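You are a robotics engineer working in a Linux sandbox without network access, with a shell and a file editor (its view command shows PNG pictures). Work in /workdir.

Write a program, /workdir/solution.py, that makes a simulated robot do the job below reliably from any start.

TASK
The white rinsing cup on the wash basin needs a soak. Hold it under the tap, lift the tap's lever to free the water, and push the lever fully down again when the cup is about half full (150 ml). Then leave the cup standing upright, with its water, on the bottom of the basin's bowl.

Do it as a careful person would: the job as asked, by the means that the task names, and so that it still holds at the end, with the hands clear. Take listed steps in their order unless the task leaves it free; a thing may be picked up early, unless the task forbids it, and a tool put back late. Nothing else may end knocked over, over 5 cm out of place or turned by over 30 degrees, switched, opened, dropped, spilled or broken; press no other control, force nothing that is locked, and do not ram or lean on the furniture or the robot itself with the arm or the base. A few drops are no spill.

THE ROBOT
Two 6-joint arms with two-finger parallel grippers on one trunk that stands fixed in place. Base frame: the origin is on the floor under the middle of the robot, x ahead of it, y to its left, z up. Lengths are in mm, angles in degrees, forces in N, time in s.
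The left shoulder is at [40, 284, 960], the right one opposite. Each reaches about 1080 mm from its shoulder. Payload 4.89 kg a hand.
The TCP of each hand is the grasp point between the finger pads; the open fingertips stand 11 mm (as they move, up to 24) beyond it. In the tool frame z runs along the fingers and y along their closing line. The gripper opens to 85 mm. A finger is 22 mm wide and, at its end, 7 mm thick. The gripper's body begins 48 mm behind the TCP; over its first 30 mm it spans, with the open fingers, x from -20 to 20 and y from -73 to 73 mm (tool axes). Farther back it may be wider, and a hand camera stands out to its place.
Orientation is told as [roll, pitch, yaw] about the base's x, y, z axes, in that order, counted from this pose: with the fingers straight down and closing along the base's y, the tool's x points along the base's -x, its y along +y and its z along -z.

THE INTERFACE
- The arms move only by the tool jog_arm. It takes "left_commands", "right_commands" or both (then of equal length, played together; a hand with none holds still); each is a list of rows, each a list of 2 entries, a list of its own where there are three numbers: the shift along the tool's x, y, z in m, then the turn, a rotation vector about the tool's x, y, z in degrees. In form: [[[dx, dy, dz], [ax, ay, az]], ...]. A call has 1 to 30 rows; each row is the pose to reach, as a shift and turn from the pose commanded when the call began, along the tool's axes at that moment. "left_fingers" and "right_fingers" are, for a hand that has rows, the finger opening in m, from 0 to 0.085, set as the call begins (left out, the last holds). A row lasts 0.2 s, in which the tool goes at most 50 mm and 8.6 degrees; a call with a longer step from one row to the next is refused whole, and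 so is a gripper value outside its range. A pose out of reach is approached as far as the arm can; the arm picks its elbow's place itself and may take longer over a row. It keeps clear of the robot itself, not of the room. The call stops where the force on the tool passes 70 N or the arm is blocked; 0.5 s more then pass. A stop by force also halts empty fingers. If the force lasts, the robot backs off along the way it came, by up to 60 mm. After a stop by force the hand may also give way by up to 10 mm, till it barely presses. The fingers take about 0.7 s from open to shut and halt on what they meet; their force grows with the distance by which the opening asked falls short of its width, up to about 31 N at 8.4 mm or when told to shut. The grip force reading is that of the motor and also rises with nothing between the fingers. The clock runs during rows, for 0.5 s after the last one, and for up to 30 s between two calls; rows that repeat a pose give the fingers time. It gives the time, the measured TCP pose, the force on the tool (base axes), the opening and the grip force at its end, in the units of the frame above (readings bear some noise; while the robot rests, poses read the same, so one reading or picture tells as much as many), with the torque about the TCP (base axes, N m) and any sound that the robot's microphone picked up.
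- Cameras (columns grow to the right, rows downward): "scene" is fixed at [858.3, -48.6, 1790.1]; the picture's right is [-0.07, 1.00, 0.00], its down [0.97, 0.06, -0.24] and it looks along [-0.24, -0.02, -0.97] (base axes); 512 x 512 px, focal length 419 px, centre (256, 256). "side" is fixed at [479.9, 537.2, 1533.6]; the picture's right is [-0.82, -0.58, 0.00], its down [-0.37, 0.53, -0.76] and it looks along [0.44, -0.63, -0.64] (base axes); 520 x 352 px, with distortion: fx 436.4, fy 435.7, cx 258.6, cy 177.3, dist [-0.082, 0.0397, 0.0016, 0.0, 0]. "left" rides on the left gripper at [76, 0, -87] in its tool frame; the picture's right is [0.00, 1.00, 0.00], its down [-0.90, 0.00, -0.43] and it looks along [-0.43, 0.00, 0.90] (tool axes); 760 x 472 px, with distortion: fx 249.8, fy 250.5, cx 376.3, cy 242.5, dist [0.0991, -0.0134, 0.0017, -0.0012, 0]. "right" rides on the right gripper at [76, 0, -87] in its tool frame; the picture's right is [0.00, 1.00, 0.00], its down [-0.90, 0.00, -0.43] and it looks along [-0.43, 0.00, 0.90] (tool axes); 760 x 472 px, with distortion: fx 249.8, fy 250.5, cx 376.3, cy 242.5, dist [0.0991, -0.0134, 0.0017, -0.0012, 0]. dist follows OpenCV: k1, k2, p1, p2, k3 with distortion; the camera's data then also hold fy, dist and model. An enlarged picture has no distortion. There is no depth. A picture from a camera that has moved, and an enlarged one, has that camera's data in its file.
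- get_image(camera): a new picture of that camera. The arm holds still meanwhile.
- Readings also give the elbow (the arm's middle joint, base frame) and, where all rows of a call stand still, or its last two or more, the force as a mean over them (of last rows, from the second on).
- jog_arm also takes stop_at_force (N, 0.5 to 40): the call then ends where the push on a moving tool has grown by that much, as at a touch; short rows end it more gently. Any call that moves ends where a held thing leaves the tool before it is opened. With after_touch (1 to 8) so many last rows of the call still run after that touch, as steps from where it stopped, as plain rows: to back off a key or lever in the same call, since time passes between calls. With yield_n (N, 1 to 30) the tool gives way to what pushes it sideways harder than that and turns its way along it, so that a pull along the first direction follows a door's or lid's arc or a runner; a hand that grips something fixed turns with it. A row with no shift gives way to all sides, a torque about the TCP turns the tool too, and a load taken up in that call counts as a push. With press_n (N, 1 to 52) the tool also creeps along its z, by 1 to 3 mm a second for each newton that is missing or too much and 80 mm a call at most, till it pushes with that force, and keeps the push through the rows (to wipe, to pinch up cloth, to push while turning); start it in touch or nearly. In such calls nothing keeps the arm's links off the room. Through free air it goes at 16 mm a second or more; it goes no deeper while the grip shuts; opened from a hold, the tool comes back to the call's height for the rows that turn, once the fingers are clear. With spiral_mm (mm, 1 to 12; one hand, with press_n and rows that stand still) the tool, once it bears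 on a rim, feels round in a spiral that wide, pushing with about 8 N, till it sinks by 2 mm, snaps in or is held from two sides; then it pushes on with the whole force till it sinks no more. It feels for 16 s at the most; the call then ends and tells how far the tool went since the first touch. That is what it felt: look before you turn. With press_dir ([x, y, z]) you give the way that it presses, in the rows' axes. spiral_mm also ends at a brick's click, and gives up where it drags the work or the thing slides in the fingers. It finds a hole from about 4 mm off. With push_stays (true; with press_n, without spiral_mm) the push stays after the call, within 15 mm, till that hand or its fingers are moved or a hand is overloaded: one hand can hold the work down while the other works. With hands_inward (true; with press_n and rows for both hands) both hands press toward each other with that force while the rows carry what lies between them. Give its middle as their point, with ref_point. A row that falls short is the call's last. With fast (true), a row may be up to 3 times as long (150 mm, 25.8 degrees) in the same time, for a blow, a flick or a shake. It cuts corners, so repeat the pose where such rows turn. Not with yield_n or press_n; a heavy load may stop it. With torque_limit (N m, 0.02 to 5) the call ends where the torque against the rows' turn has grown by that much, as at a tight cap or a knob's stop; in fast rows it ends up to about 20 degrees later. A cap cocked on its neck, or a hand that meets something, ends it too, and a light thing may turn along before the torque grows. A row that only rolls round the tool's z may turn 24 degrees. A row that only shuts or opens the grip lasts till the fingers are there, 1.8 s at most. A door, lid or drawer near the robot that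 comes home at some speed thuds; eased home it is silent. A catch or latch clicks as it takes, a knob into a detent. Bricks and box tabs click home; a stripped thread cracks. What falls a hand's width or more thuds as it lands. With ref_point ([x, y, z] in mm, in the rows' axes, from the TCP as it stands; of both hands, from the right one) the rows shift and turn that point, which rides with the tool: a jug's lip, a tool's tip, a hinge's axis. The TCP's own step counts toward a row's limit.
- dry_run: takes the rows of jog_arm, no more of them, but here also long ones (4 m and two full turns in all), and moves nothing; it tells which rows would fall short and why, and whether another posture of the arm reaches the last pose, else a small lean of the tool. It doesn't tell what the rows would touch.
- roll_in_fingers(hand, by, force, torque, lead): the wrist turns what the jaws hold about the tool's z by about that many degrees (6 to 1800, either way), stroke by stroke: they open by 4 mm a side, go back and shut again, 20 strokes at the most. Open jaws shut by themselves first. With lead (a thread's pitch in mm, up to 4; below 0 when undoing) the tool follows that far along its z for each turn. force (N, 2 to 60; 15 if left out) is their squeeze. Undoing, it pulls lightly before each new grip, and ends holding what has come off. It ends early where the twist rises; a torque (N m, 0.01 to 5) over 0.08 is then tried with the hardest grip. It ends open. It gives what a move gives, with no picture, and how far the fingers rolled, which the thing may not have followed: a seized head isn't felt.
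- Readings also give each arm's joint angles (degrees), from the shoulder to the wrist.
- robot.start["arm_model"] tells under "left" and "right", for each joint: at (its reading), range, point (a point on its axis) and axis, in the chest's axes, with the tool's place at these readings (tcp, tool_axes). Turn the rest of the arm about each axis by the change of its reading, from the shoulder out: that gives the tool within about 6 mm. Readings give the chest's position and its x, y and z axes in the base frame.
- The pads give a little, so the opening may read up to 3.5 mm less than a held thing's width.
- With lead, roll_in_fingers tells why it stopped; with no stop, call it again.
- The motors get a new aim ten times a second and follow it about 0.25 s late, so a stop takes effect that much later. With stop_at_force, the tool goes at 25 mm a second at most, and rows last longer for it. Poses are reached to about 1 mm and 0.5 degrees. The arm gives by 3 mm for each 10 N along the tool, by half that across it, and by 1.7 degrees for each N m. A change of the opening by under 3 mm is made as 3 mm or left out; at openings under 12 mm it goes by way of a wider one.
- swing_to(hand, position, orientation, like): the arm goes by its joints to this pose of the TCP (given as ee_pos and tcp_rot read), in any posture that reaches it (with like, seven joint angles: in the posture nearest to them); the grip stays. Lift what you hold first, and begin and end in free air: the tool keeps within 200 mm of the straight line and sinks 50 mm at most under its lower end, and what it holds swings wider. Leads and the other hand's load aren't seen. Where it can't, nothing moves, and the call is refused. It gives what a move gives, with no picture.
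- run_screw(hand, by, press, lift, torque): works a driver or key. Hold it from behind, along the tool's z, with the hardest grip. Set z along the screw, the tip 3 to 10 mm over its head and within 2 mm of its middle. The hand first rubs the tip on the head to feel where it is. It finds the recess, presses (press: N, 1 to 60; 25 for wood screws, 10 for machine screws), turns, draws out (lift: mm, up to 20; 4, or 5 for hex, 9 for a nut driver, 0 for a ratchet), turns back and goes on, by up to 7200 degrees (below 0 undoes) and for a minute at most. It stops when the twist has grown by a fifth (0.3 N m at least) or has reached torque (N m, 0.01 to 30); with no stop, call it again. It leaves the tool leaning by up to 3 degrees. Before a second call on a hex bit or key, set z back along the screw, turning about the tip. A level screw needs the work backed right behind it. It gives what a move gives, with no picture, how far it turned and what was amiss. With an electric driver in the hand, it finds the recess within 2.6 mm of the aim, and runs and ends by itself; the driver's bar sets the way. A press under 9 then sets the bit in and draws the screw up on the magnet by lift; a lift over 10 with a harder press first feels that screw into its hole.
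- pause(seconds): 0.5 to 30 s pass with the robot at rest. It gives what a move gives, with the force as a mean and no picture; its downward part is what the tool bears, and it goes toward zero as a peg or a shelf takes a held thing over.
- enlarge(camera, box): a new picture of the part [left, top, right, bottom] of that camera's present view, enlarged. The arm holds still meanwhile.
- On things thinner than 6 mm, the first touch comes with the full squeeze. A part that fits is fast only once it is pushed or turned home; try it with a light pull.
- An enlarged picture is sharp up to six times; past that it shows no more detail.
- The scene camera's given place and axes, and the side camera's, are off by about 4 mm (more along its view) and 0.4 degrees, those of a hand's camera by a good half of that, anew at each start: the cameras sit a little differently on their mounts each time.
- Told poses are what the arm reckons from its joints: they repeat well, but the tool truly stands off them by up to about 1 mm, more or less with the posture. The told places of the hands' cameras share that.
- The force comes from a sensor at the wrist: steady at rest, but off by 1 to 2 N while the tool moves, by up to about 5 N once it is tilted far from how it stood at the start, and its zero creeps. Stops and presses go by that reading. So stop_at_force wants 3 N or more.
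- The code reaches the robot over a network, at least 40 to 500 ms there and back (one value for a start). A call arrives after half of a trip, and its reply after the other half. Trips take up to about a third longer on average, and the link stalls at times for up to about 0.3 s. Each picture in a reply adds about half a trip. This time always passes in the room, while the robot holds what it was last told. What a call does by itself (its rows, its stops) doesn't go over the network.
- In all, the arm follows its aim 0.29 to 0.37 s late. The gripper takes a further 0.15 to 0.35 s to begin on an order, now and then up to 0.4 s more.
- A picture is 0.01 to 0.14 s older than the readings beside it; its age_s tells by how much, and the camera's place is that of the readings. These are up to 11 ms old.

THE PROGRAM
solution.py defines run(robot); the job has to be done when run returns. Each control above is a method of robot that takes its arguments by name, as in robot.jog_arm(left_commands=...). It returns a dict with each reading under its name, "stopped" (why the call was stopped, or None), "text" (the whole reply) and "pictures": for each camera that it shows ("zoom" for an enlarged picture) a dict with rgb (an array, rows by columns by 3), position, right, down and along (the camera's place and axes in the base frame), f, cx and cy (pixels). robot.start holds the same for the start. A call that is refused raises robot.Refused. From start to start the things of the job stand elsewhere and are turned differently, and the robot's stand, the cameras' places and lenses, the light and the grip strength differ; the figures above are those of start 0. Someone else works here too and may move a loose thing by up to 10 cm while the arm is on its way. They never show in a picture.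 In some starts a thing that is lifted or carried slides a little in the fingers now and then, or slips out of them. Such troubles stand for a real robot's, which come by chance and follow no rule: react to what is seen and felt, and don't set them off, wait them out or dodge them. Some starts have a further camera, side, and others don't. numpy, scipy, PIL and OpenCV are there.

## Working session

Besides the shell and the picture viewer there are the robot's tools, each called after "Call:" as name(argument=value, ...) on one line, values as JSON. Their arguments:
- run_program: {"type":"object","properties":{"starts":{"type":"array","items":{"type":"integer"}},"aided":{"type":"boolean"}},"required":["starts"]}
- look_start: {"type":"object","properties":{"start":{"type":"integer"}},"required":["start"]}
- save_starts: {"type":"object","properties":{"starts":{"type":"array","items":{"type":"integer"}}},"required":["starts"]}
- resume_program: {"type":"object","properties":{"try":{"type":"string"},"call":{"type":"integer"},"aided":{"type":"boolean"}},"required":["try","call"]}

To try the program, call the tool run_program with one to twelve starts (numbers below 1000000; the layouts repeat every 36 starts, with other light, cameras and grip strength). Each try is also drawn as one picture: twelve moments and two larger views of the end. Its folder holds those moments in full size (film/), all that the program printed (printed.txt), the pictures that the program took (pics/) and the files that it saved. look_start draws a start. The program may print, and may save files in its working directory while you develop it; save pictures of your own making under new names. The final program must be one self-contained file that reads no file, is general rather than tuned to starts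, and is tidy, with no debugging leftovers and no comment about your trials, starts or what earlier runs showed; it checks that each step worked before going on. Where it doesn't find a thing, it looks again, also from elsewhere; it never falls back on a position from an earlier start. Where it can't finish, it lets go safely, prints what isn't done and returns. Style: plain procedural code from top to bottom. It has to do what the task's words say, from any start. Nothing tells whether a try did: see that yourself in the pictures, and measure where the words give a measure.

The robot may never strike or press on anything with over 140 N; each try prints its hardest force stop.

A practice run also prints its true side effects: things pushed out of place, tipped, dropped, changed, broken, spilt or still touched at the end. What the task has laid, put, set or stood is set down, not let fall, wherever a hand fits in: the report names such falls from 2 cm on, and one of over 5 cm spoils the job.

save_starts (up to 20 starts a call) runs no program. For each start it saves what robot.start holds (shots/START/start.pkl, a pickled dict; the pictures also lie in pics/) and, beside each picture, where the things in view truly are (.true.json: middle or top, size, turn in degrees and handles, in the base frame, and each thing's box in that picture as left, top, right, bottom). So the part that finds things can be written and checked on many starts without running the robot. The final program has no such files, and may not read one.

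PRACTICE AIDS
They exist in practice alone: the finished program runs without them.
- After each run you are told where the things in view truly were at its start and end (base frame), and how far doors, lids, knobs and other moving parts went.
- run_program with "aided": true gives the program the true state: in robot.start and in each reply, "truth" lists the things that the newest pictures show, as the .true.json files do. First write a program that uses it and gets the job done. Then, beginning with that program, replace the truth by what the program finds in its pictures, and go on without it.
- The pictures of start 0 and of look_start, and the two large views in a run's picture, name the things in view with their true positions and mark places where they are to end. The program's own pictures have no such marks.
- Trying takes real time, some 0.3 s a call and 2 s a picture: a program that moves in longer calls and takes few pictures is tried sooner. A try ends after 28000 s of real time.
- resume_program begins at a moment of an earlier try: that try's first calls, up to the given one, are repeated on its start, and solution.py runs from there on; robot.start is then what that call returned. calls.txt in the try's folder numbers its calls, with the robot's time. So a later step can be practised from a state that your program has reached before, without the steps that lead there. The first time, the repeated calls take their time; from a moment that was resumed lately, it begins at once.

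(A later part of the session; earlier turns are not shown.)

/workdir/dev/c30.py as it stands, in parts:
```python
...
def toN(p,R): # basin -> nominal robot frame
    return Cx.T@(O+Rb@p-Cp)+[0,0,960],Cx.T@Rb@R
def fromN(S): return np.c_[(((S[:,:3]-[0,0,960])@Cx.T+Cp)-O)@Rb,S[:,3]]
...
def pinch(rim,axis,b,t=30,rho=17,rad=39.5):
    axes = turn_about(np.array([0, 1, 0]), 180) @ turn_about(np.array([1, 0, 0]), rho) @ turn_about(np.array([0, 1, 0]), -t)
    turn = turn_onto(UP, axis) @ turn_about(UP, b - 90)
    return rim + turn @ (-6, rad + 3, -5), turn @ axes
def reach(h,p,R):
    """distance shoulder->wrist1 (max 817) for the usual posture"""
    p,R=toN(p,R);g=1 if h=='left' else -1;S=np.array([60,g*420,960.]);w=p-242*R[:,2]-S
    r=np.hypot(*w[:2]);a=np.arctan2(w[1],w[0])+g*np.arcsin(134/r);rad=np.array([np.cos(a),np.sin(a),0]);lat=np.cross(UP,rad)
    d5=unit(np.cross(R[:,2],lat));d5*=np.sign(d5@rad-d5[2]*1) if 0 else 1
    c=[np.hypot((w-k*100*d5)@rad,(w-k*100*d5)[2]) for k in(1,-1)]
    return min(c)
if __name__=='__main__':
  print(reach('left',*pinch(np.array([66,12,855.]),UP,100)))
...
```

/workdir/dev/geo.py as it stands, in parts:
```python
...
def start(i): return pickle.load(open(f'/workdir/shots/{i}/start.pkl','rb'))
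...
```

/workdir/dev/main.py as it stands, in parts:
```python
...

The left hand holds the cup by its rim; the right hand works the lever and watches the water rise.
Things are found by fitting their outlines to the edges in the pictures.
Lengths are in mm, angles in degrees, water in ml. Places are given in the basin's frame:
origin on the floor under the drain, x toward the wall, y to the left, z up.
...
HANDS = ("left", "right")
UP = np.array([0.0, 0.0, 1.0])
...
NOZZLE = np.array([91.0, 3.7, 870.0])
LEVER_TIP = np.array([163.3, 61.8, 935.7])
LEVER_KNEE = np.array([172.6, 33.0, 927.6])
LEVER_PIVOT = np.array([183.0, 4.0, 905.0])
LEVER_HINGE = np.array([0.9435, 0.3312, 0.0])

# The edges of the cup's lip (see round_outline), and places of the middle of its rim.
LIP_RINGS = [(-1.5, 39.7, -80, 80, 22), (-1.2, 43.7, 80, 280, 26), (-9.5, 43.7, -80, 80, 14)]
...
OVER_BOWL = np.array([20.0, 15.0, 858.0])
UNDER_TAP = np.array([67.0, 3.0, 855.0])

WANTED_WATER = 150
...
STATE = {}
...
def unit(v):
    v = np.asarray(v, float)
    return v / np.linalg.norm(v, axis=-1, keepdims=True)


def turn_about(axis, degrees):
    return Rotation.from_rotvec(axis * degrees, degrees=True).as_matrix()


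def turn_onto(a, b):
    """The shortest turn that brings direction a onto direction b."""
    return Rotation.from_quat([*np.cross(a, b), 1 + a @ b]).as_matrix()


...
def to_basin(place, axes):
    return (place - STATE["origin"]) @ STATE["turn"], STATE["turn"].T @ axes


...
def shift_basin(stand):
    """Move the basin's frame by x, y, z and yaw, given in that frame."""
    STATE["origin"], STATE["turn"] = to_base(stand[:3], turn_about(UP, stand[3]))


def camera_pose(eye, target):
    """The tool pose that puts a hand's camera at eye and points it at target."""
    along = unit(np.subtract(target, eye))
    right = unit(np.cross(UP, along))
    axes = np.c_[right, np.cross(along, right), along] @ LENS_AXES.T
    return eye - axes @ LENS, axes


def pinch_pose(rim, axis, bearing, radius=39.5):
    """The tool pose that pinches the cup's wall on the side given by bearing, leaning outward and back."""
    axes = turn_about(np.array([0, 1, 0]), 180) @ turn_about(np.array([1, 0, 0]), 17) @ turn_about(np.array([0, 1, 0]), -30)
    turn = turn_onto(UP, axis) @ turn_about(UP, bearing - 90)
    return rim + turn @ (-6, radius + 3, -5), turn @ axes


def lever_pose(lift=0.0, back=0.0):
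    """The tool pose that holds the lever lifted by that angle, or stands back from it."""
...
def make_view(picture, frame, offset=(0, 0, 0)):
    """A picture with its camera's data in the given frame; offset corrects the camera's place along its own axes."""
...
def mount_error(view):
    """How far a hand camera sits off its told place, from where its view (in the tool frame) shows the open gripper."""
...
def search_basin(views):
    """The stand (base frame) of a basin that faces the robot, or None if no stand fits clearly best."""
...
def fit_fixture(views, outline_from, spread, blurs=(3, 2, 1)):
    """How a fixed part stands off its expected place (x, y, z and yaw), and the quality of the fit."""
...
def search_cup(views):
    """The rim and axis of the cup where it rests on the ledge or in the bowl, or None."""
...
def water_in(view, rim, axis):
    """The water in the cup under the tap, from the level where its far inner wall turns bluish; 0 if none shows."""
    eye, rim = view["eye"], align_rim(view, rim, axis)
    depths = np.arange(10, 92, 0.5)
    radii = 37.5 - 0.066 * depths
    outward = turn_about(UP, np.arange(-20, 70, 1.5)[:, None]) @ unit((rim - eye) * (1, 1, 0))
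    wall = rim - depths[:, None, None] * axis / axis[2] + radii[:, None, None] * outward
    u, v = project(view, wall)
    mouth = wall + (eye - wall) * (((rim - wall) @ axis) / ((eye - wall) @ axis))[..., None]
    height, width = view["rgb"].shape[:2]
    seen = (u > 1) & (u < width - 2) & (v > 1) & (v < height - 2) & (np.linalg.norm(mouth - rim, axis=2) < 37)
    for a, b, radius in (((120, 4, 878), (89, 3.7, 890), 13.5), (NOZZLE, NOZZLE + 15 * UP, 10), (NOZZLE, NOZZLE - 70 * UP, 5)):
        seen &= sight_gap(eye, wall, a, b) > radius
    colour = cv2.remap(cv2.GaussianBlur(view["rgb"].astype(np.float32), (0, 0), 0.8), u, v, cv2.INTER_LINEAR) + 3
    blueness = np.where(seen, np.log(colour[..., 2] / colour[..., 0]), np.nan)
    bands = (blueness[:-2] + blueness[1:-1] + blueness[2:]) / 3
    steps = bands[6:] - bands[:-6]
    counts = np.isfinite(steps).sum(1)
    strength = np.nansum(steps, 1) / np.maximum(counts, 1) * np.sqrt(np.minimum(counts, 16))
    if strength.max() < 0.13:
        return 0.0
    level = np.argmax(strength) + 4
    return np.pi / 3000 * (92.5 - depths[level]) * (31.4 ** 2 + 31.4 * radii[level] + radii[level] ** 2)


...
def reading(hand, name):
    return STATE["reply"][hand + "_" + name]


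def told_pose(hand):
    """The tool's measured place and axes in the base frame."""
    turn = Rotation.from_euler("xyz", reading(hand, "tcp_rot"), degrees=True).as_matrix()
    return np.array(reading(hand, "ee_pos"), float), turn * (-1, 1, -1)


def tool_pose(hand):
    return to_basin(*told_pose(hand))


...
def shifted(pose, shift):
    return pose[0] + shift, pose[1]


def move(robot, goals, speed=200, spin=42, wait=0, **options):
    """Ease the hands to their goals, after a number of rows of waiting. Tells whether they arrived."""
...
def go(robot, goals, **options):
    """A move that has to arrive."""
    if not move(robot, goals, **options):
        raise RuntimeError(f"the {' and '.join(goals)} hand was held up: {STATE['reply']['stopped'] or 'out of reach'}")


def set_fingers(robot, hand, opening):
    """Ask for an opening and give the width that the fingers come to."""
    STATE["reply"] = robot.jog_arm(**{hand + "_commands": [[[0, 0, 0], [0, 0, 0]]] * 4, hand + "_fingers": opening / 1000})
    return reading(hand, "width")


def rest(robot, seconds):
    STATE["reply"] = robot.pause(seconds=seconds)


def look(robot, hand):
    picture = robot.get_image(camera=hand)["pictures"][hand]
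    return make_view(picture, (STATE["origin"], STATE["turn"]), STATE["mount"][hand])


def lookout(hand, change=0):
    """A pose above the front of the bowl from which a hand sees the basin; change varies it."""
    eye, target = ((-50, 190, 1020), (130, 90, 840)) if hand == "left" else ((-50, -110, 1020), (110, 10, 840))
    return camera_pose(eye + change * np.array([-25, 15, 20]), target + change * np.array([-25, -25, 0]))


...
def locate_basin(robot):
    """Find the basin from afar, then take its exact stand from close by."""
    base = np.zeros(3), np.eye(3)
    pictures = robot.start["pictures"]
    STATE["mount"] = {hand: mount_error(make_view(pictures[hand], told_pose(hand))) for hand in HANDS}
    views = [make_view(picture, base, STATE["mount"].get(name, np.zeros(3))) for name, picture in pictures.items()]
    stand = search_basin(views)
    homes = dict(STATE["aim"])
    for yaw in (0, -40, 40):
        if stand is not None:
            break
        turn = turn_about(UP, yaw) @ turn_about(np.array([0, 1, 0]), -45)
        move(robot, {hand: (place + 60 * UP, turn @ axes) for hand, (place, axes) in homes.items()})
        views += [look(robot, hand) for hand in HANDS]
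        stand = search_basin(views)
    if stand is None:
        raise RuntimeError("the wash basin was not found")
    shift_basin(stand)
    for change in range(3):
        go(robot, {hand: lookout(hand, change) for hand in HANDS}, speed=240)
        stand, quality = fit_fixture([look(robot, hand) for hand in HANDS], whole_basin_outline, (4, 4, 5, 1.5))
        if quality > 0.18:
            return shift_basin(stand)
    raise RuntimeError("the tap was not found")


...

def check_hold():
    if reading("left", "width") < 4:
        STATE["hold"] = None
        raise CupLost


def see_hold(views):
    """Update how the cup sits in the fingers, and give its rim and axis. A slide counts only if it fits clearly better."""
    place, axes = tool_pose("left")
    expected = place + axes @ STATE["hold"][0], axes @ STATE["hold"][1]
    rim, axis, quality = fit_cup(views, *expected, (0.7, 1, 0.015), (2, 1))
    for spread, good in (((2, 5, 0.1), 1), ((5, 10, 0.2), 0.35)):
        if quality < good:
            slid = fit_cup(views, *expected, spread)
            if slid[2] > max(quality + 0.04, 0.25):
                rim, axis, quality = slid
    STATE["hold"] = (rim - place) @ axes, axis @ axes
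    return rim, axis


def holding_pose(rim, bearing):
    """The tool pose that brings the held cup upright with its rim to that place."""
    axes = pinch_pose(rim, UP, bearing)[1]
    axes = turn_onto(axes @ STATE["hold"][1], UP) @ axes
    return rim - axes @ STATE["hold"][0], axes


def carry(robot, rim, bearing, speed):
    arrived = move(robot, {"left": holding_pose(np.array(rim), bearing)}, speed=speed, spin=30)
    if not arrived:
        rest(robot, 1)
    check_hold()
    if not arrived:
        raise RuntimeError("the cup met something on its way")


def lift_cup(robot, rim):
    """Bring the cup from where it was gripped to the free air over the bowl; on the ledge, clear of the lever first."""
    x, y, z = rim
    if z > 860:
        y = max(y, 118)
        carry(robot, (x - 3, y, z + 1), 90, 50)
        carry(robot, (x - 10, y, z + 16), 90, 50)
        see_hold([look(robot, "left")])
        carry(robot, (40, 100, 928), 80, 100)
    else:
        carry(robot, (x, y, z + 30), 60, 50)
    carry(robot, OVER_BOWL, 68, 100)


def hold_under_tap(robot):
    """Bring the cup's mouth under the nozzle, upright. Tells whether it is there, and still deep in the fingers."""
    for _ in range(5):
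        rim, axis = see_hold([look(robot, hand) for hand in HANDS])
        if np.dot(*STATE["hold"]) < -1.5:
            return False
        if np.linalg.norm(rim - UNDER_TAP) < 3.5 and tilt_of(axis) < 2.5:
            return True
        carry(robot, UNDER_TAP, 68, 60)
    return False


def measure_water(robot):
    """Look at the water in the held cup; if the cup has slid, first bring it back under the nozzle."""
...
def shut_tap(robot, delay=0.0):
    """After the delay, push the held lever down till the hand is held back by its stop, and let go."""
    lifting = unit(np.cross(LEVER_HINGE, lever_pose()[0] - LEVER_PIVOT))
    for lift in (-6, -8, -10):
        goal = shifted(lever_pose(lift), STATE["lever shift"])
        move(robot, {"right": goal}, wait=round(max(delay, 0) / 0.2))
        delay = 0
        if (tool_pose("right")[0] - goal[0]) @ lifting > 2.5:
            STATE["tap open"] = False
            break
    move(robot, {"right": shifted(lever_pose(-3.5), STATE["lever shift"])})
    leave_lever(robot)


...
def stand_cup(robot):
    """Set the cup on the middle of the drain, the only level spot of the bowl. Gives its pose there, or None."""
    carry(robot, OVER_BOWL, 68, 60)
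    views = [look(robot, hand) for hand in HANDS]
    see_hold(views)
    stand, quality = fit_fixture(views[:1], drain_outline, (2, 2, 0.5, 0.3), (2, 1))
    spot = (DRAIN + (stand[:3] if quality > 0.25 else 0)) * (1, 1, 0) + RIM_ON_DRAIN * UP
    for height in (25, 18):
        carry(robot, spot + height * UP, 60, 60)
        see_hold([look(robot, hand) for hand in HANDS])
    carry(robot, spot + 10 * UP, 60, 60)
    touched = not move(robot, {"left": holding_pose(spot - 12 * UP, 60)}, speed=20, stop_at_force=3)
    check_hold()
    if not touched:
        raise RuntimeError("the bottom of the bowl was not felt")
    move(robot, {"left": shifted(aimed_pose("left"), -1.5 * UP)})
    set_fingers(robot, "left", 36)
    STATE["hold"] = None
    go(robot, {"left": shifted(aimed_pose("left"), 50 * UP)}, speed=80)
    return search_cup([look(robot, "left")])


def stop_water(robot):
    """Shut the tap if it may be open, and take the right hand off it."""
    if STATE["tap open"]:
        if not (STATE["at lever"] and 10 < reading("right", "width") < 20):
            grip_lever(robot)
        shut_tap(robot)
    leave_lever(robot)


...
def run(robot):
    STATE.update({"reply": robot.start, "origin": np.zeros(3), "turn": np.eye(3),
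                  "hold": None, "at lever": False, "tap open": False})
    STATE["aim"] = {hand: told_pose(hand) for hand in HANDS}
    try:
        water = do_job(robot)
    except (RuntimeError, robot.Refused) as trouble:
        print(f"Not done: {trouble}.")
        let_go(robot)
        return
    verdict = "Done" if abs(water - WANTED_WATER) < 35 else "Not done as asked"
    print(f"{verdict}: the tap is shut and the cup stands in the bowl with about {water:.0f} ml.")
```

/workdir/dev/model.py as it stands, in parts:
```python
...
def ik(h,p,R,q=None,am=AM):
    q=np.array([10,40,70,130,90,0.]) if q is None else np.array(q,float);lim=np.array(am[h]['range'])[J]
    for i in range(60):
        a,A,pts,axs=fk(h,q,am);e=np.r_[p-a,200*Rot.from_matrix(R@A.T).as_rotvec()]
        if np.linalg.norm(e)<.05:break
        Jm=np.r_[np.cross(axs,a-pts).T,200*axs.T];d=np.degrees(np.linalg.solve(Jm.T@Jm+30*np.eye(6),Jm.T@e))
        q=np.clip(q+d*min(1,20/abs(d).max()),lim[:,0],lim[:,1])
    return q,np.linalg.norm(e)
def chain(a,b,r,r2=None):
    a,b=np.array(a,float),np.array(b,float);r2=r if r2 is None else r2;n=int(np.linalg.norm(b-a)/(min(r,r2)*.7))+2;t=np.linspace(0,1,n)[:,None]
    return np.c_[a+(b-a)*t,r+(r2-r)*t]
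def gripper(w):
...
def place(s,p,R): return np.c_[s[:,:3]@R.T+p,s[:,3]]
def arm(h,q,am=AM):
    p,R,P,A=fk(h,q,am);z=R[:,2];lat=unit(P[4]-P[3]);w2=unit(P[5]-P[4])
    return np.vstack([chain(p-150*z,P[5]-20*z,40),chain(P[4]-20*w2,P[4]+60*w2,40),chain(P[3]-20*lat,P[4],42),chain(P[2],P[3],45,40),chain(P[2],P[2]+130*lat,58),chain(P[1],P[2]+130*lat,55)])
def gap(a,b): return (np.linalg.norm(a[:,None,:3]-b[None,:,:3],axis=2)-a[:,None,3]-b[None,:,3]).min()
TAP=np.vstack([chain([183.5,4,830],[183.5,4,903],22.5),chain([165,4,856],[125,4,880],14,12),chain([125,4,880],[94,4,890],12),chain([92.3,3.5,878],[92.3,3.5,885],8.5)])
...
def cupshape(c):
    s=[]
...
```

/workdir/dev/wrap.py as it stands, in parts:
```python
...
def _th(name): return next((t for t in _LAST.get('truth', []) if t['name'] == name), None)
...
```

View /workdir/v/a.png

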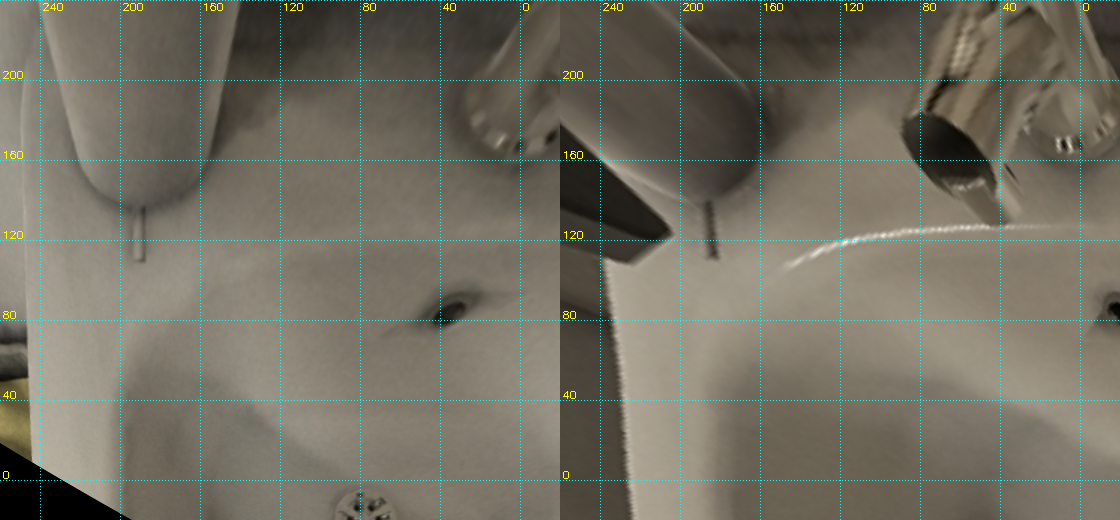

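```bash
cd /workdir/dev; cat > c33.py <<'E'
from c30 import *
from main import LEVER_TIP,LEVER_KNEE,LEVER_PIVOT,LEVER_HINGE,tilt_of
G=gripper(9)
def cupS(rim,ax): 
    s=cupshape(np.zeros(3));return np.c_[s[:,:3]@turn_onto(UP,ax).T+rim,s[:,3]]
def lever(l):
    s=chain(LEVER_KNEE,LEVER_TIP-2.5*unit(LEVER_TIP-LEVER_KNEE),5.5);s=np.vstack([s,chain(s[-2,:3],s[-1,:3],1,1)+[0,0,0,4.5]]);return np.c_[(s[:,:3]-LEVER_PIVOT)@turn_about(LEVER_HINGE,l).T+LEVER_PIVOT,s[:,3]]
def basin_gap(S):
    edge=123-np.maximum(abs(S[:,1])-90,0)**2/200-np.maximum(812-S[:,2],0)*.33
    return np.maximum(edge-S[:,0]-S[:,3],S[:,2]-S[:,3]-821).min()
LIFT=unit(np.cross(LEVER_HINGE,LEVER_TIP-LEVER_PIVOT))
def pose(b,tilt,pt,target):
    ax=turn_about(UP,b)@turn_about(np.array([0,1,0]),-tilt)@UP;p,R=pinch(np.zeros(3),ax,b,0,17,37);q=target-R@pt
    return q,R,q-p,ax
def rep(p,R,rim,ax,l=0):
    g=place(G,p,R);c=cupS(rim,ax);pn,Rn=toN(p,R);q,e=ik('right',pn,Rn,[50,20,90,110,90,0]);A=fromN(arm('right',q));L=lever(l)
    D=np.linalg.norm(g[:,None,:3]-L[None,:,:3],axis=2)-g[:,None,3]-L[None,:,3];i,j=np.unravel_index(D.argmin(),D.shape);n=unit(L[j,:3]-g[i,:3])
    return f'rim {rim.round()} lever gap {D.min():.1f} n.lift {n@LIFT:.2f} n.hinge {n@LEVER_HINGE:.2f} at {G[i,:3].round()} | cup-tap {gap(c,TAP):.0f} cup-lever {gap(c,L):.0f} cup-basin {basin_gap(c):.0f} hand-tap {gap(g,TAP):.0f} wall {237-(np.vstack([g,A])[:,[0,3]].sum(1)).max():.0f} stream {gap(c,chain([91,3.7,870],[91,3.7,720],3)):.0f} q {q.round()} e {e:.0f}'
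if __name__=='__main__':
  for b in(0,-15,-30,-40):
    for tilt in(5,15,25):
        print('lift',b,tilt,rep(*pose(b,tilt,np.array([0,56.5,-81.]),LEVER_TIP-[0,4,0])))
  for b in(0,-15,-30,-45):
    for tilt in(0,10,17):
        print('push',b,tilt,rep(*pose(b,tilt,np.array([0,29,-13.]),LEVER_TIP-[0,4,0])))
E
python c33.py
```

```text
16 [2.4, 19.4, 959.9]
[329.56 305.24 956.69] [329.3, 304.9, 956.5]
lift 0 5 rim [ 51.  52. 870.] lever gap 0.6 n.lift 0.67 n.hinge 0.70 at [ -7.  53. -68.] | cup-tap 13 cup-lever 89 cup-basin 20 hand-tap 22 wall 70 stream 15 q [ -39.   30.   93.  111.   88. -175.] e 313
lift 0 15 rim [ 64.  52. 851.] lever gap -0.3 n.lift 0.82 n.hinge 0.57 at [ -7.  53. -68.] | cup-tap 17 cup-lever 88 cup-basin -11 hand-tap 22 wall 67 stream 8 q [ -39.   29.  100.  126.   89. -175.] e 311
lift 0 25 rim [ 80.  52. 835.] lever gap -1.2 n.lift 0.89 n.hinge 0.43 at [ -7.  53. -68.] | cup-tap 28 cup-lever 87 cup-basin -43 hand-tap 22 wall 64 stream 2 q [ -39.   28.  106.  141.   90. -175.] e 309
lift -15 5 rim [ 53.  81. 870.] lever gap 0.9 n.lift 0.85 n.hinge 0.37 at [  7.  49. -71.] | cup-tap 35 cup-lever 88 cup-basin 18 hand-tap 27 wall 68 stream 39 q [ -39.   30.   93.  111.   85. -175.] e 260
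lift -15 15 rim [ 66.  78. 851.] lever gap 0.8 n.lift 0.93 n.hinge 0.27 at [  7.  49. -71.] | cup-tap 33 cup-lever 88 cup-basin -12 hand-tap 25 wall 65 stream 31 q [ -38.   29.   99.  126.   88. -175.] e 254
lift -15 25 rim [ 82.  73. 835.] lever gap -0.2 n.lift 0.93 n.hinge 0.24 at [ -7.  57. -66.] | cup-tap 36 cup-lever 88 cup-basin -43 hand-tap 24 wall 63 stream 23 q [ -37.   29.  104.  140.   92. -175.] e 250
lift -30 5 rim [ 63. 109. 870.] lever gap 0.5 n.lift 0.89 n.hinge 0.15 at [  7.  49. -71.] | cup-tap 56 cup-lever 88 cup-basin 8 hand-tap 29 wall 50 stream 62 q [ -38.   31.   92.  113.   82. -175.] e 206
lift -30 15 rim [ 74. 102. 851.] lever gap 0.5 n.lift 0.95 n.hinge 0.07 at [  7.  49. -71.] | cup-tap 52 cup-lever 88 cup-basin -19 hand-tap 27 wall 54 stream 51 q [ -37.   30.   97.  125.   88. -175.] e 198
lift -30 25 rim [ 88.  94. 835.] lever gap 0.5 n.lift 0.99 n.hinge -0.03 at [  7.  49. -71.] | cup-tap 50 cup-lever 88 cup-basin -47 hand-tap 25 wall 56 stream 41 q [ -35.   31.  101.  137.   94. -175.] e 193
lift -40 5 rim [ 73. 125. 870.] lever gap 0.3 n.lift 0.90 n.hinge -0.01 at [  7.  49. -71.] | cup-tap 70 cup-lever 88 cup-basin -7 hand-tap 30 wall 33 stream 76 q [ -38.   31.   92.  115.   80. -175.] e 170
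lift -40 15 rim [ 83. 117. 851.] lever gap 0.3 n.lift 0.96 n.hinge -0.07 at [  7.  49. -71.] | cup-tap 65 cup-lever 88 cup-basin -28 hand-tap 28 wall 37 stream 63 q [ -36.   31.   96.  125.   87. -175.] e 161
lift -40 25 rim [ 96. 107. 835.] lever gap 0.4 n.lift 0.98 n.hinge -0.14 at [  7.  49. -71.] | cup-tap 60 cup-lever 88 cup-basin -52 hand-tap 25 wall 39 stream 49 q [ -34.   32.   99.  135.   95. -175.] e 155
push 0 0 rim [ 92.  52. 937.] lever gap 0.9 n.lift -0.57 n.hinge 0.14 at [  7.  23. -23.] | cup-tap -0 cup-lever 23 cup-basin 20 hand-tap 37 wall 18 stream 10 q [ -40.   34.   77.   93.   87. -175.] e 315
push 0 10 rim [ 93.  52. 924.] lever gap 1.0 n.lift -0.50 n.hinge 0.27 at [  7.  23. -23.] | cup-tap -1 cup-lever 23 cup-basin 10 hand-tap 37 wall 33 stream 11 q [ -39.   29.   86.  108.   88. -175.] e 313
push 0 17 rim [ 95.  52. 916.] lever gap 1.0 n.lift -0.44 n.hinge 0.35 at [  7.  23. -23.] | cup-tap -2 cup-lever 23 cup-basin 3 hand-tap 35 wall 39 stream 11 q [ -39.   26.   93.  118.   89. -175.] e 312
push -15 0 rim [ 93.  71. 937.] lever gap 0.8 n.lift -0.58 n.hinge -0.01 at [  7.  23. -23.] | cup-tap 18 cup-lever 23 cup-basin 20 hand-tap 37 wall 18 stream 29 q [ -41.   33.   78.   94.   83. -175.] e 268
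push -15 10 rim [ 94.  70. 924.] lever gap 0.8 n.lift -0.50 n.hinge 0.11 at [  7.  23. -23.] | cup-tap 16 cup-lever 23 cup-basin 8 hand-tap 39 wall 32 stream 26 q [ -39.   29.   86.  108.   86. -175.] e 261
push -15 17 rim [ 95.  70. 916.] lever gap 0.8 n.lift -0.43 n.hinge 0.18 at [  7.  23. -23.] | cup-tap 14 cup-lever 23 cup-basin 1 hand-tap 40 wall 38 stream 26 q [ -39.   27.   92.  118.   89. -175.] e 257
push -30 0 rim [ 98.  88. 937.] lever gap 0.6 n.lift -0.61 n.hinge -0.15 at [  7.  23. -23.] | cup-tap 36 cup-lever 22 cup-basin 20 hand-tap 37 wall 8 stream 47 q [ -41.   32.   79.   97.   80. -175.] e 219
push -30 10 rim [ 99.  88. 924.] lever gap 0.6 n.lift -0.51 n.hinge -0.06 at [  7.  23. -23.] | cup-tap 32 cup-lever 22 cup-basin 6 hand-tap 39 wall 22 stream 42 q [ -39.   29.   86.  109.   85. -175.] e 209
push -30 17 rim [101.  87. 916.] lever gap 0.5 n.lift -0.44 n.hinge -0.00 at [  7.  23. -23.] | cup-tap 29 cup-lever 22 cup-basin -2 hand-tap 40 wall 31 stream 40 q [ -38.   27.   91.  118.   89. -175.] e 202
push -45 0 rim [108. 104. 937.] lever gap 0.6 n.lift -0.65 n.hinge -0.28 at [  7.  23. -23.] | cup-tap 52 cup-lever 22 cup-basin 20 hand-tap 38 wall -9 stream 64 q [ -42.   31.   82.  101.   76. -175.] e 169
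push -45 10 rim [109. 103. 924.] lever gap 0.5 n.lift -0.55 n.hinge -0.22 at [  7.  23. -23.] | cup-tap 46 cup-lever 22 cup-basin 4 hand-tap 40 wall 2 stream 57 q [ -39.   29.   87.  111.   84. -175.] e 156
push -45 17 rim [110. 102. 916.] lever gap 0.4 n.lift -0.47 n.hinge -0.18 at [  7.  23. -23.] | cup-tap 40 cup-lever 22 cup-basin -4 hand-tap 42 wall 9 stream 52 q [ -38.   28.   90.  117.   89. -175.] e 148
```

```bash
cd /workdir/dev; cat > c34.py <<'E'
from c33 import *
def pinch2(rim,ax,b,t=5,rad=37):
    axes = turn_about(np.array([0, 1, 0]), 180) @ turn_about(np.array([1, 0, 0]), 17) @ turn_about(np.array([0, 1, 0]), -t)
    turn = turn_onto(UP, ax) @ turn_about(UP, b - 90)
    return np.array(rim) + turn @ (-t/5, rad + 3, -5), turn @ axes
p0,R0=pinch2(np.zeros(3),UP,90);H=(-p0@R0,UP@R0)
def clear(p,R,l=0,arm_too=True):
    g=place(G,p,R);c=cupS(p+R@H[0],R@H[1]);L=lever(l);pn,Rn=toN(p,R);q,e=ik('right',pn,Rn,[-39,30,90,110,90,0]);A=fromN(arm('right',q))
    return np.array([gap(g,L),gap(g,TAP),gap(c,L),gap(c,TAP),basin_gap(c),basin_gap(g),237-(np.vstack([g,A])[:,[0,3]].sum(1)).max(),-e,gap(g,chain([91,3.7,870],[91,3.7,720],3))]),q
def path(a,b,l=0):
    rv=Rot.from_matrix(a[1].T@b[1]).as_rotvec();C=[clear(a[0]+s*(b[0]-a[0]),a[1]@Rot.from_rotvec(rv*s).as_matrix(),l) for s in np.linspace(0,1,21)]
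    return np.min([c[0] for c in C],0).round(),C[-1][1].round()
def touch(pt,b=-20,tilt=7):
    ax=turn_about(UP,b)@turn_about(np.array([0,1,0]),-tilt)@UP;R=pinch2(np.zeros(3),ax,b)[1];return LEVER_TIP-4*unit(LEVER_TIP-LEVER_KNEE)-R@pt,R
if __name__=='__main__':
  print('hand-lever hand-tap cup-lever cup-tap cup-basin hand-basin wall -ikerr hand-stream')
  for c in((67,3,855),(67,14,855),(68,19,855),(65,16,850)):
    for b in(70,85,100):print(c,b,*clear(*pinch2(c,UP,b)))
  U=pinch2((68,18,855),UP,85);B=pinch2((50,75,858),UP,85)
  K=touch(np.array([0,53,-83.]));P=touch(np.array([0,30,-12.]));print('K',clear(*K),K[0]+K[1]@H[0]);print('P',clear(*P),P[0]+P[1]@H[0])
  K0=K[0]-10*LIFT,K[1];P0=P[0]+20*LIFT,P[1]
  print('U-K0',*path(U,K0));print('U-B',*path(U,B));print('B-K0',*path(B,K0));print('B-P0',*path(B,P0,8))
  print('ledge',*clear(*pinch2((173,77,916),UP,90,5,39.5)),*clear(*pinch2((195,77,916),UP,90,5,39.5)))
  print('drain',*clear(*pinch2((0,0,772),UP,60)))
E
python c34.py
```

```text
16 [2.4, 19.4, 959.9]
[329.56 305.24 956.69] [329.3, 304.9, 956.5]
hand-lever hand-tap cup-lever cup-tap cup-basin hand-basin wall -ikerr hand-stream
(67, 3, 855) 70 [ 42.     4.02  93.82  16.89   6.5   29.62 114.33  -0.03  15.52] [-33.21  28.98 101.47 125.14 105.93  31.66]
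(67, 3, 855) 85 [ 60.57   8.39  93.82  16.89   6.5   38.86 135.39  -0.    19.84] [-32.55  26.83 106.55 132.57 106.55  16.73]
(67, 3, 855) 100 [ 78.39  12.33  93.82  16.89   6.5   46.16 154.21  -0.02  23.65] [-32.62  24.66 111.8  140.37 105.99   1.04]
(67, 14, 855) 70 [ 44.62  11.86  92.05  17.19   6.5   29.62 114.34  -0.04  23.82] [-32.19  29.42 100.59 124.42 105.83  32.71]
(67, 14, 855) 85 [ 62.87  15.67  92.05  17.19   6.5   38.86 135.39  -0.    27.55] [-31.49  27.26 105.66 131.81 106.53  17.84]
(67, 14, 855) 100 [ 80.05  18.79  92.05  17.19   6.5   46.16 154.21  -0.02  30.84] [-31.51  25.09 110.93 139.61 106.06   2.2 ]
(68, 19, 855) 70 [ 45.32  15.42  90.93  17.25   5.5   28.62 113.34  -0.05  27.58] [-31.76  29.72 100.02 124.03 105.79  33.16]
(68, 19, 855) 85 [ 63.34  18.85  90.93  17.25   5.5   38.04 134.39  -0.    31.11] [-31.04  27.56 105.1  131.41 106.52  18.31]
(68, 19, 855) 100 [ 80.15  21.65  90.93  17.25   5.5   46.16 153.21  -0.01  34.1 ] [-31.03  25.38 110.37 139.22 106.09   2.7 ]
(65, 16, 850) 70 [ 46.02  14.17  96.92  21.51   6.85  30.28 116.34  -0.04  24.57] [-31.96  29.74 100.96 125.05 105.81  32.96]
(65, 16, 850) 85 [ 64.41  17.72  96.92  21.51   6.85  36.31 137.39  -0.    28.58] [-31.24  27.63 106.01 132.45 106.53  18.1 ]
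(65, 16, 850) 100 [ 81.62  20.56  96.92  21.51   6.85  47.47 156.21  -0.02  32.06] [-31.25  25.5  111.26 140.28 106.08   2.47]
K (array([ 0.85, 23.05, 87.8 , 38.78,  5.64, 14.98, 63.08, -0.  , 49.4 ]), array([-37.34,  31.78,  91.44, 111.39,  88.74, 116.99])) [ 61.25  86.94 862.53]
P (array([ 0.98, 39.75, 22.04, 26.31, 11.25, 80.64, 28.14, -0.  , 70.44]), array([-38.34,  31.52,  81.08, 100.76,  88.95, 116.01])) [ 96.19  80.8  928.19]
U-K0 [ 8. 18. 91. 14.  4. 14. 65. -0. 30.] [-37.  32.  92. 113.  89. 117.]
U-B [ 63.  18.  91.  14.   6.  38. 134.  -0.  30.] [-25.  28. 103. 128. 106.  24.]
B-K0 [ 8. 26. 96. 36.  4. 14. 65. -0. 52.] [-37.  32.  92. 113.  89. 117.]
B-P0 [ 1. 41. 19. 14.  9. 35. 25. -0. 61.] [-39.  31.  80.  98.  89. 115.]
ledge [ 27.46  74.58   7.11  10.29  -1.    63.18  35.76  -0.   121.77] [-28.32  35.75  80.68 115.95 106.51  15.93] [ 32.31  73.56   9.01  10.4   -1.    63.18  13.76  -0.   135.79] [-28.82  38.25  76.45 114.38 106.52  15.41]
drain [ 93.68  43.27 199.6  109.02  46.11  54.34 166.42  -0.    49.  ] [-32.8   32.43 111.89 135.97 104.79  42.39]
```

```bash
cd /workdir/dev; cat > c35.py <<'E'
import c30
from c30 import *
from main import lookout
c30.Cx=np.eye(3);c30.Cp=np.array([0,0,960.])
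for O,yaw in(((805,-147),0),((755,-197),0),((805,3),0),((700,-300),-20),((650,-400),-30)):
    c30.O=np.array([*O,0.]);c30.Rb=turn_about(UP,yaw);n=c30.O+c30.Rb@[91,3.7,0]
    print(O,'nozzle %.0f'%np.hypot(n[0]-60,n[1]-420),[int(reach('left',*P)) for P in(pinch(np.array([195,74,958.]),UP,90),pinch(np.array([175,77,958.]),UP,90),pinch(np.array([67,3,855.]),UP,68),pinch(np.array([0,0,772.]),UP,60),lookout('left'))])
E
python c35.py
```

```text
16 [2.4, 19.4, 959.9]
[329.56 305.24 956.69] [329.3, 304.9, 956.5]
(805, -147) nozzle 1008 [819, 800, 749, 704, 721]
(755, -197) nozzle 997 [799, 780, 734, 691, 705]
(805, 3) nozzle 933 [765, 745, 682, 633, 663]
(700, -300) nozzle 1043 [875, 855, 794, 746, 771]
(650, -400) nozzle 1092 [934, 914, 850, 801, 827]
```

```bash
cd /workdir/dev; python - <<'E'
s=open('main.py').read()
def rep(a,b,n=1):
    global s
    assert s.count(a)==n,(a,s.count(a));s=s.replace(a,b)
rep('''The left hand holds the cup by its rim; the right hand works the lever and watches the water rise.
''','''The left hand holds the cup by its rim; the right hand works the lever and watches the water rise.
Where the left arm can't reach the basin, the right hand holds the cup and works the lever with its knuckle.
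''')
rep('''UNDER_TAP = np.array([67.0, 3.0, 855.0])
''','''BESIDE_SPOUT = np.array([50.0, 75.0, 858.0])
ABOVE_SPOUT = np.array([75.0, 80.0, 962.0])

# By the hand that holds the cup: how far it leans back, where it holds the rim under the tap,
# and the sector of the cup's far wall that the right camera sees there.
LEAN = {"left": 30, "right": 5}
UNDER_TAP = {"left": np.array([67.0, 3.0, 855.0]), "right": np.array([67.0, 13.0, 855.0])}
WALL_IN_SIGHT = {"left": (-20, 70), "right": (-60, 20)}
LEFT_REACH = 1020  # from the left arm's foot to the nozzle

# Where the lever's tip lies in the tool frame when the outer finger touches it from below and from above.
OVER_KNUCKLE = np.array([0.0, 53.0, -83.0])
UNDER_KNUCKLE = np.array([0.0, 30.0, -12.0])
''')
rep('''    axes = turn_about(np.array([0, 1, 0]), 180) @ turn_about(np.array([1, 0, 0]), 17) @ turn_about(np.array([0, 1, 0]), -30)
    turn = turn_onto(UP, axis) @ turn_about(UP, bearing - 90)
    return rim + turn @ (-6, radius + 3, -5), turn @ axes
''','''    lean = LEAN[STATE["holder"]]
    axes = Rotation.from_euler("YXY", (180, 17, -lean), degrees=True).as_matrix()
    turn = turn_onto(UP, axis) @ turn_about(UP, bearing - 90)
    return rim + turn @ (-lean / 5, radius + 3, -5), turn @ axes


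def knuckle_pose(touching, rise):
    """The pose of the hand with the cup in which a point of it touches the shut lever, or stands higher by rise."""
    axes = pinch_pose(np.zeros(3), unit((-0.115, 0.042, 1)), -20)[1]
    return LEVER_TIP - 4 * unit(LEVER_TIP - LEVER_KNEE) + rise * LEVER_RISE - axes @ touching, axes
''')
rep('''LEVER_HINGE = np.array([0.9435, 0.3312, 0.0])
''','''LEVER_HINGE = np.array([0.9435, 0.3312, 0.0])
LEVER_RISE = np.array([0.149, -0.424, 0.893])
''')
rep('''    lifting = unit(np.cross(LEVER_HINGE, lever_pose()[0] - LEVER_PIVOT))
''','''    lifting = unit(np.cross(LEVER_HINGE, lever_pose()[0] - LEVER_PIVOT))
''')
rep('np.arange(-20, 70, 1.5)','np.arange(*WALL_IN_SIGHT[STATE["holder"]], 1.5)')
a=s.index('def lookout(');b=s.index('def check_hold(')
s=s[:a]+'''def look_with_all(robot):
    return [look(robot, hand) for hand in STATE["hands"]]


def lookout(side, change=0):
    """A pose above the front of the bowl, on its left or right side, from which a hand sees the basin."""
    eye, target = ((-50, 190, 1020), (130, 90, 840)) if side == "left" else ((-50, -110, 1020), (110, 10, 840))
    return camera_pose(eye + change * np.array([-25, 15, 20]), target + change * np.array([-25, -25, 0]))


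def survey(robot, change):
    """Views of the basin from both sides; change varies their places."""
    views = []
    for sides in [HANDS] if STATE["holder"] == "left" else [["right"], ["left"]]:
        go(robot, {hand: lookout(side, change) for hand, side in zip(STATE["hands"], sides)}, speed=240)
        views += look_with_all(robot)
    return views


# ---------------------------------------------------------------- the steps of the job

def locate_basin(robot):
    """Find the basin from afar, choose the hands that reach it, then take its exact stand from close by."""
    base = np.zeros(3), np.eye(3)
    pictures = robot.start["pictures"]
    STATE["mount"] = {hand: mount_error(make_view(pictures[hand], told_pose(hand))) for hand in HANDS}
    views = [make_view(picture, base, STATE["mount"].get(name, np.zeros(3))) for name, picture in pictures.items()]
    stand = search_basin(views)
    homes = dict(STATE["aim"])
    for yaw in (0, -40, 40):
        if stand is not None:
            break
        turn = turn_about(UP, yaw) @ turn_about(np.array([0, 1, 0]), -45)
        move(robot, {hand: (place + 60 * UP, turn @ axes) for hand, (place, axes) in homes.items()})
        views += look_with_all(robot)
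        stand = search_basin(views)
    if stand is None:
        raise RuntimeError("the wash basin was not found")
    shift_basin(stand)
    foot = np.add(robot.start["chest position"], robot.start["arm_model"]["left"]["point"][0])
    if np.linalg.norm(to_basin(foot, np.eye(3))[0] - NOZZLE) > LEFT_REACH:
        STATE.update(holder="right", hands=["right"])
    for change in range(3):
        stand, quality = fit_fixture(survey(robot, change), whole_basin_outline, (4, 4, 5, 1.5))
        if quality > 0.18:
            return shift_basin(stand)
    raise RuntimeError("the tap was not found")


def find_cup(robot):
    """Look for the cup, from several places if need be."""
    for change in range(3):
        cup = search_cup(survey(robot, change))
        if cup:
            return cup
    raise RuntimeError("the cup was not found")


def take_cup(robot, cup):
    """Pinch the cup's rim, checking on the way that the cup is still there. Gives the place of its rim."""
    hand = STATE["holder"]
    for _ in range(6):
        bearing = 90 if cup[0][2] > 860 else 60
        above = shifted(pinch_pose(*cup, bearing), 42 * cup[1])
        go(robot, {hand: above}, **{hand + "_fingers": 0.036})
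        seen = search_cup([look(robot, hand)])
        if seen and np.linalg.norm(seen[0] - cup[0]) < 5:
            cup = seen
            astride = move(robot, {hand: pinch_pose(*cup, bearing)}, speed=100, stop_at_force=4)
            seen = search_cup([look(robot, hand)])
            if astride and seen and np.linalg.norm(seen[0] - cup[0]) < 4:
                if 5 < set_fingers(robot, hand, 0) < 16:
                    place, axes = pinch_pose(np.zeros(3), UP, 90, 37)
                    STATE["hold"] = -place @ axes, UP @ axes
                    return cup[0]
                set_fingers(robot, hand, 36)
            go(robot, {hand: above}, speed=80)
        cup = seen or find_cup(robot)
    raise RuntimeError("the cup could not be gripped")


'''+s[b:]
rep('if reading("left", "width") < 4:','if reading(STATE["holder"], "width") < 4:')
rep('place, axes = tool_pose("left")','place, axes = tool_pose(STATE["holder"])')
rep('''def carry(robot, rim, bearing, speed):
    arrived = move(robot, {"left": holding_pose(np.array(rim), bearing)}, speed=speed, spin=30)
''','''def carry(robot, rim, bearing, speed):
    arrived = move(robot, {STATE["holder"]: holding_pose(np.array(rim), bearing)}, speed=speed, spin=30)
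''')
rep('see_hold([look(robot, "left")])','see_hold([look(robot, STATE["holder"])])',3)
rep('[look(robot, hand) for hand in HANDS]','look_with_all(robot)',3)
s=s.replace('rim - UNDER_TAP)','rim - UNDER_TAP[STATE["holder"]])').replace('carry(robot, UNDER_TAP,','carry(robot, UNDER_TAP[STATE["holder"]],')
a=s.index('    touched = not move(');b=s.index('def stop_water(')
s=s[:a]+s[a:b].replace('"left"','STATE["holder"]')+s[b:]
rep('''STATE.update({"reply": robot.start, "origin": np.zeros(3), "turn": np.eye(3),
''','''STATE.update({"reply": robot.start, "origin": np.zeros(3), "turn": np.eye(3), "hands": HANDS, "holder": "left",
''')
open('main.py','w').write(s)
E
python -c "
from main import *
print(Rotation.from_euler('YXY',(180,17,-30),degrees=True).as_matrix()-turn_about(np.array([0, 1, 0]), 180) @ turn_about(np.array([1, 0, 0]), 17) @ turn_about(np.array([0, 1, 0]), -30), unit(np.cross(LEVER_HINGE,LEVER_TIP-LEVER_PIVOT)))"
cat > x1.py <<'E'


def do_job(robot):
    locate_basin(robot)
    lift_cup(robot, take_cup(robot, find_cup(robot)))
    print(hold_under_tap(robot), measure_water(robot))
    go(robot, {"right": knuckle_pose(OVER_KNUCKLE, -10)})
    look(robot, "right")
    for rise in range(-4, 13, 2):
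        move(robot, {"right": knuckle_pose(OVER_KNUCKLE, rise)})
        if _th('basin tap lever')['now'] > 5.5: break
    go(robot, {"right": knuckle_pose(OVER_KNUCKLE, -8)})
    go(robot, {"right": holding_pose(UNDER_TAP["right"], 68)})
    for i in range(9):
        rest(robot, .5)
        if measure_water(robot) > 140: break
    carry(robot, BESIDE_SPOUT, 68, 100)
    go(robot, {"right": holding_pose(ABOVE_SPOUT, -20)})
    look(robot, "right")
    for rise in range(14, -9, -2):
        move(robot, {"right": knuckle_pose(UNDER_KNUCKLE, rise)})
        if np.linalg.norm(reading('right','contact_force')) > 16: break
    go(robot, {"right": holding_pose(ABOVE_SPOUT, -20)})
    go(robot, {"right": holding_pose(BESIDE_SPOUT, 68)})
    hold_under_tap(robot); w = measure_water(robot)
    print(stand_cup(robot))
    return w
E
cat main.py x1.py wrap.py > ../solution.py
```

```text
[[ 0.00000000e+00 -2.19274194e-17  1.11022302e-16]
 [-2.77555756e-17  0.00000000e+00  5.55111512e-17]
 [ 0.00000000e+00  5.55111512e-17  0.00000000e+00]] [ 0.14877963 -0.42383326  0.89343718]
```

Call:
run_program(starts=[16], aided=true)

```text
start 16: the program ran to its end; ended at 103 s after 81 calls; force stops 0; side effects: none; picture: runs/022_start16/film.png
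truly, at the start (base frame, mm): rinsing cup middle [678.0, -706.0, 868.0], turned -82.0 degrees; wash basin top [501.0, -638.0, 677.0], turned -135.0 degrees
truly, at the end (base frame, mm): rinsing cup middle [500.0, -637.0, 724.0], turned -111.0 degrees; wash basin top [501.0, -638.0, 677.0], turned -135.0 degrees; basin tap heat collar middle [633.0, -764.0, 889.0], turned to 2.6 degrees (shut -45.0, open 45.0); basin tap lever middle [638.0, -755.0, 914.0], turned to -0.0 degrees (shut 0.0, open 26.0); face wash bottle middle [510.0, -883.0, 920.0], turned -103.0 degrees; face wash bottle pump middle [504.0, -881.0, 1048.0], slid to -0.0 (shut 0.0, open 14.0); dental floss box middle [162.0, -590.0, 583.0], turned -133.0 degrees
truly, parts that move: basin tap lever turns from 0 (shut) to 26 (open) degrees: -0 at the start, -0 to 7.6 on the way, -0 at the end; basin tap heat collar turns from -45 (shut) to 45 (open) degrees: -0 at the start, -0 to 2.8 on the way, 2.6 at the end; face wash bottle pump slides from 0 (shut) to 14 (open) mm: -0 at the start, -0 to -0 on the way, -0 at the end
True 0.0
(array([  0.08,  -0.97, 771.86]), array([-0.  , -0.02,  1.  ]))
Done: the tap is shut and the cup stands in the bowl with about 177 ml.
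```

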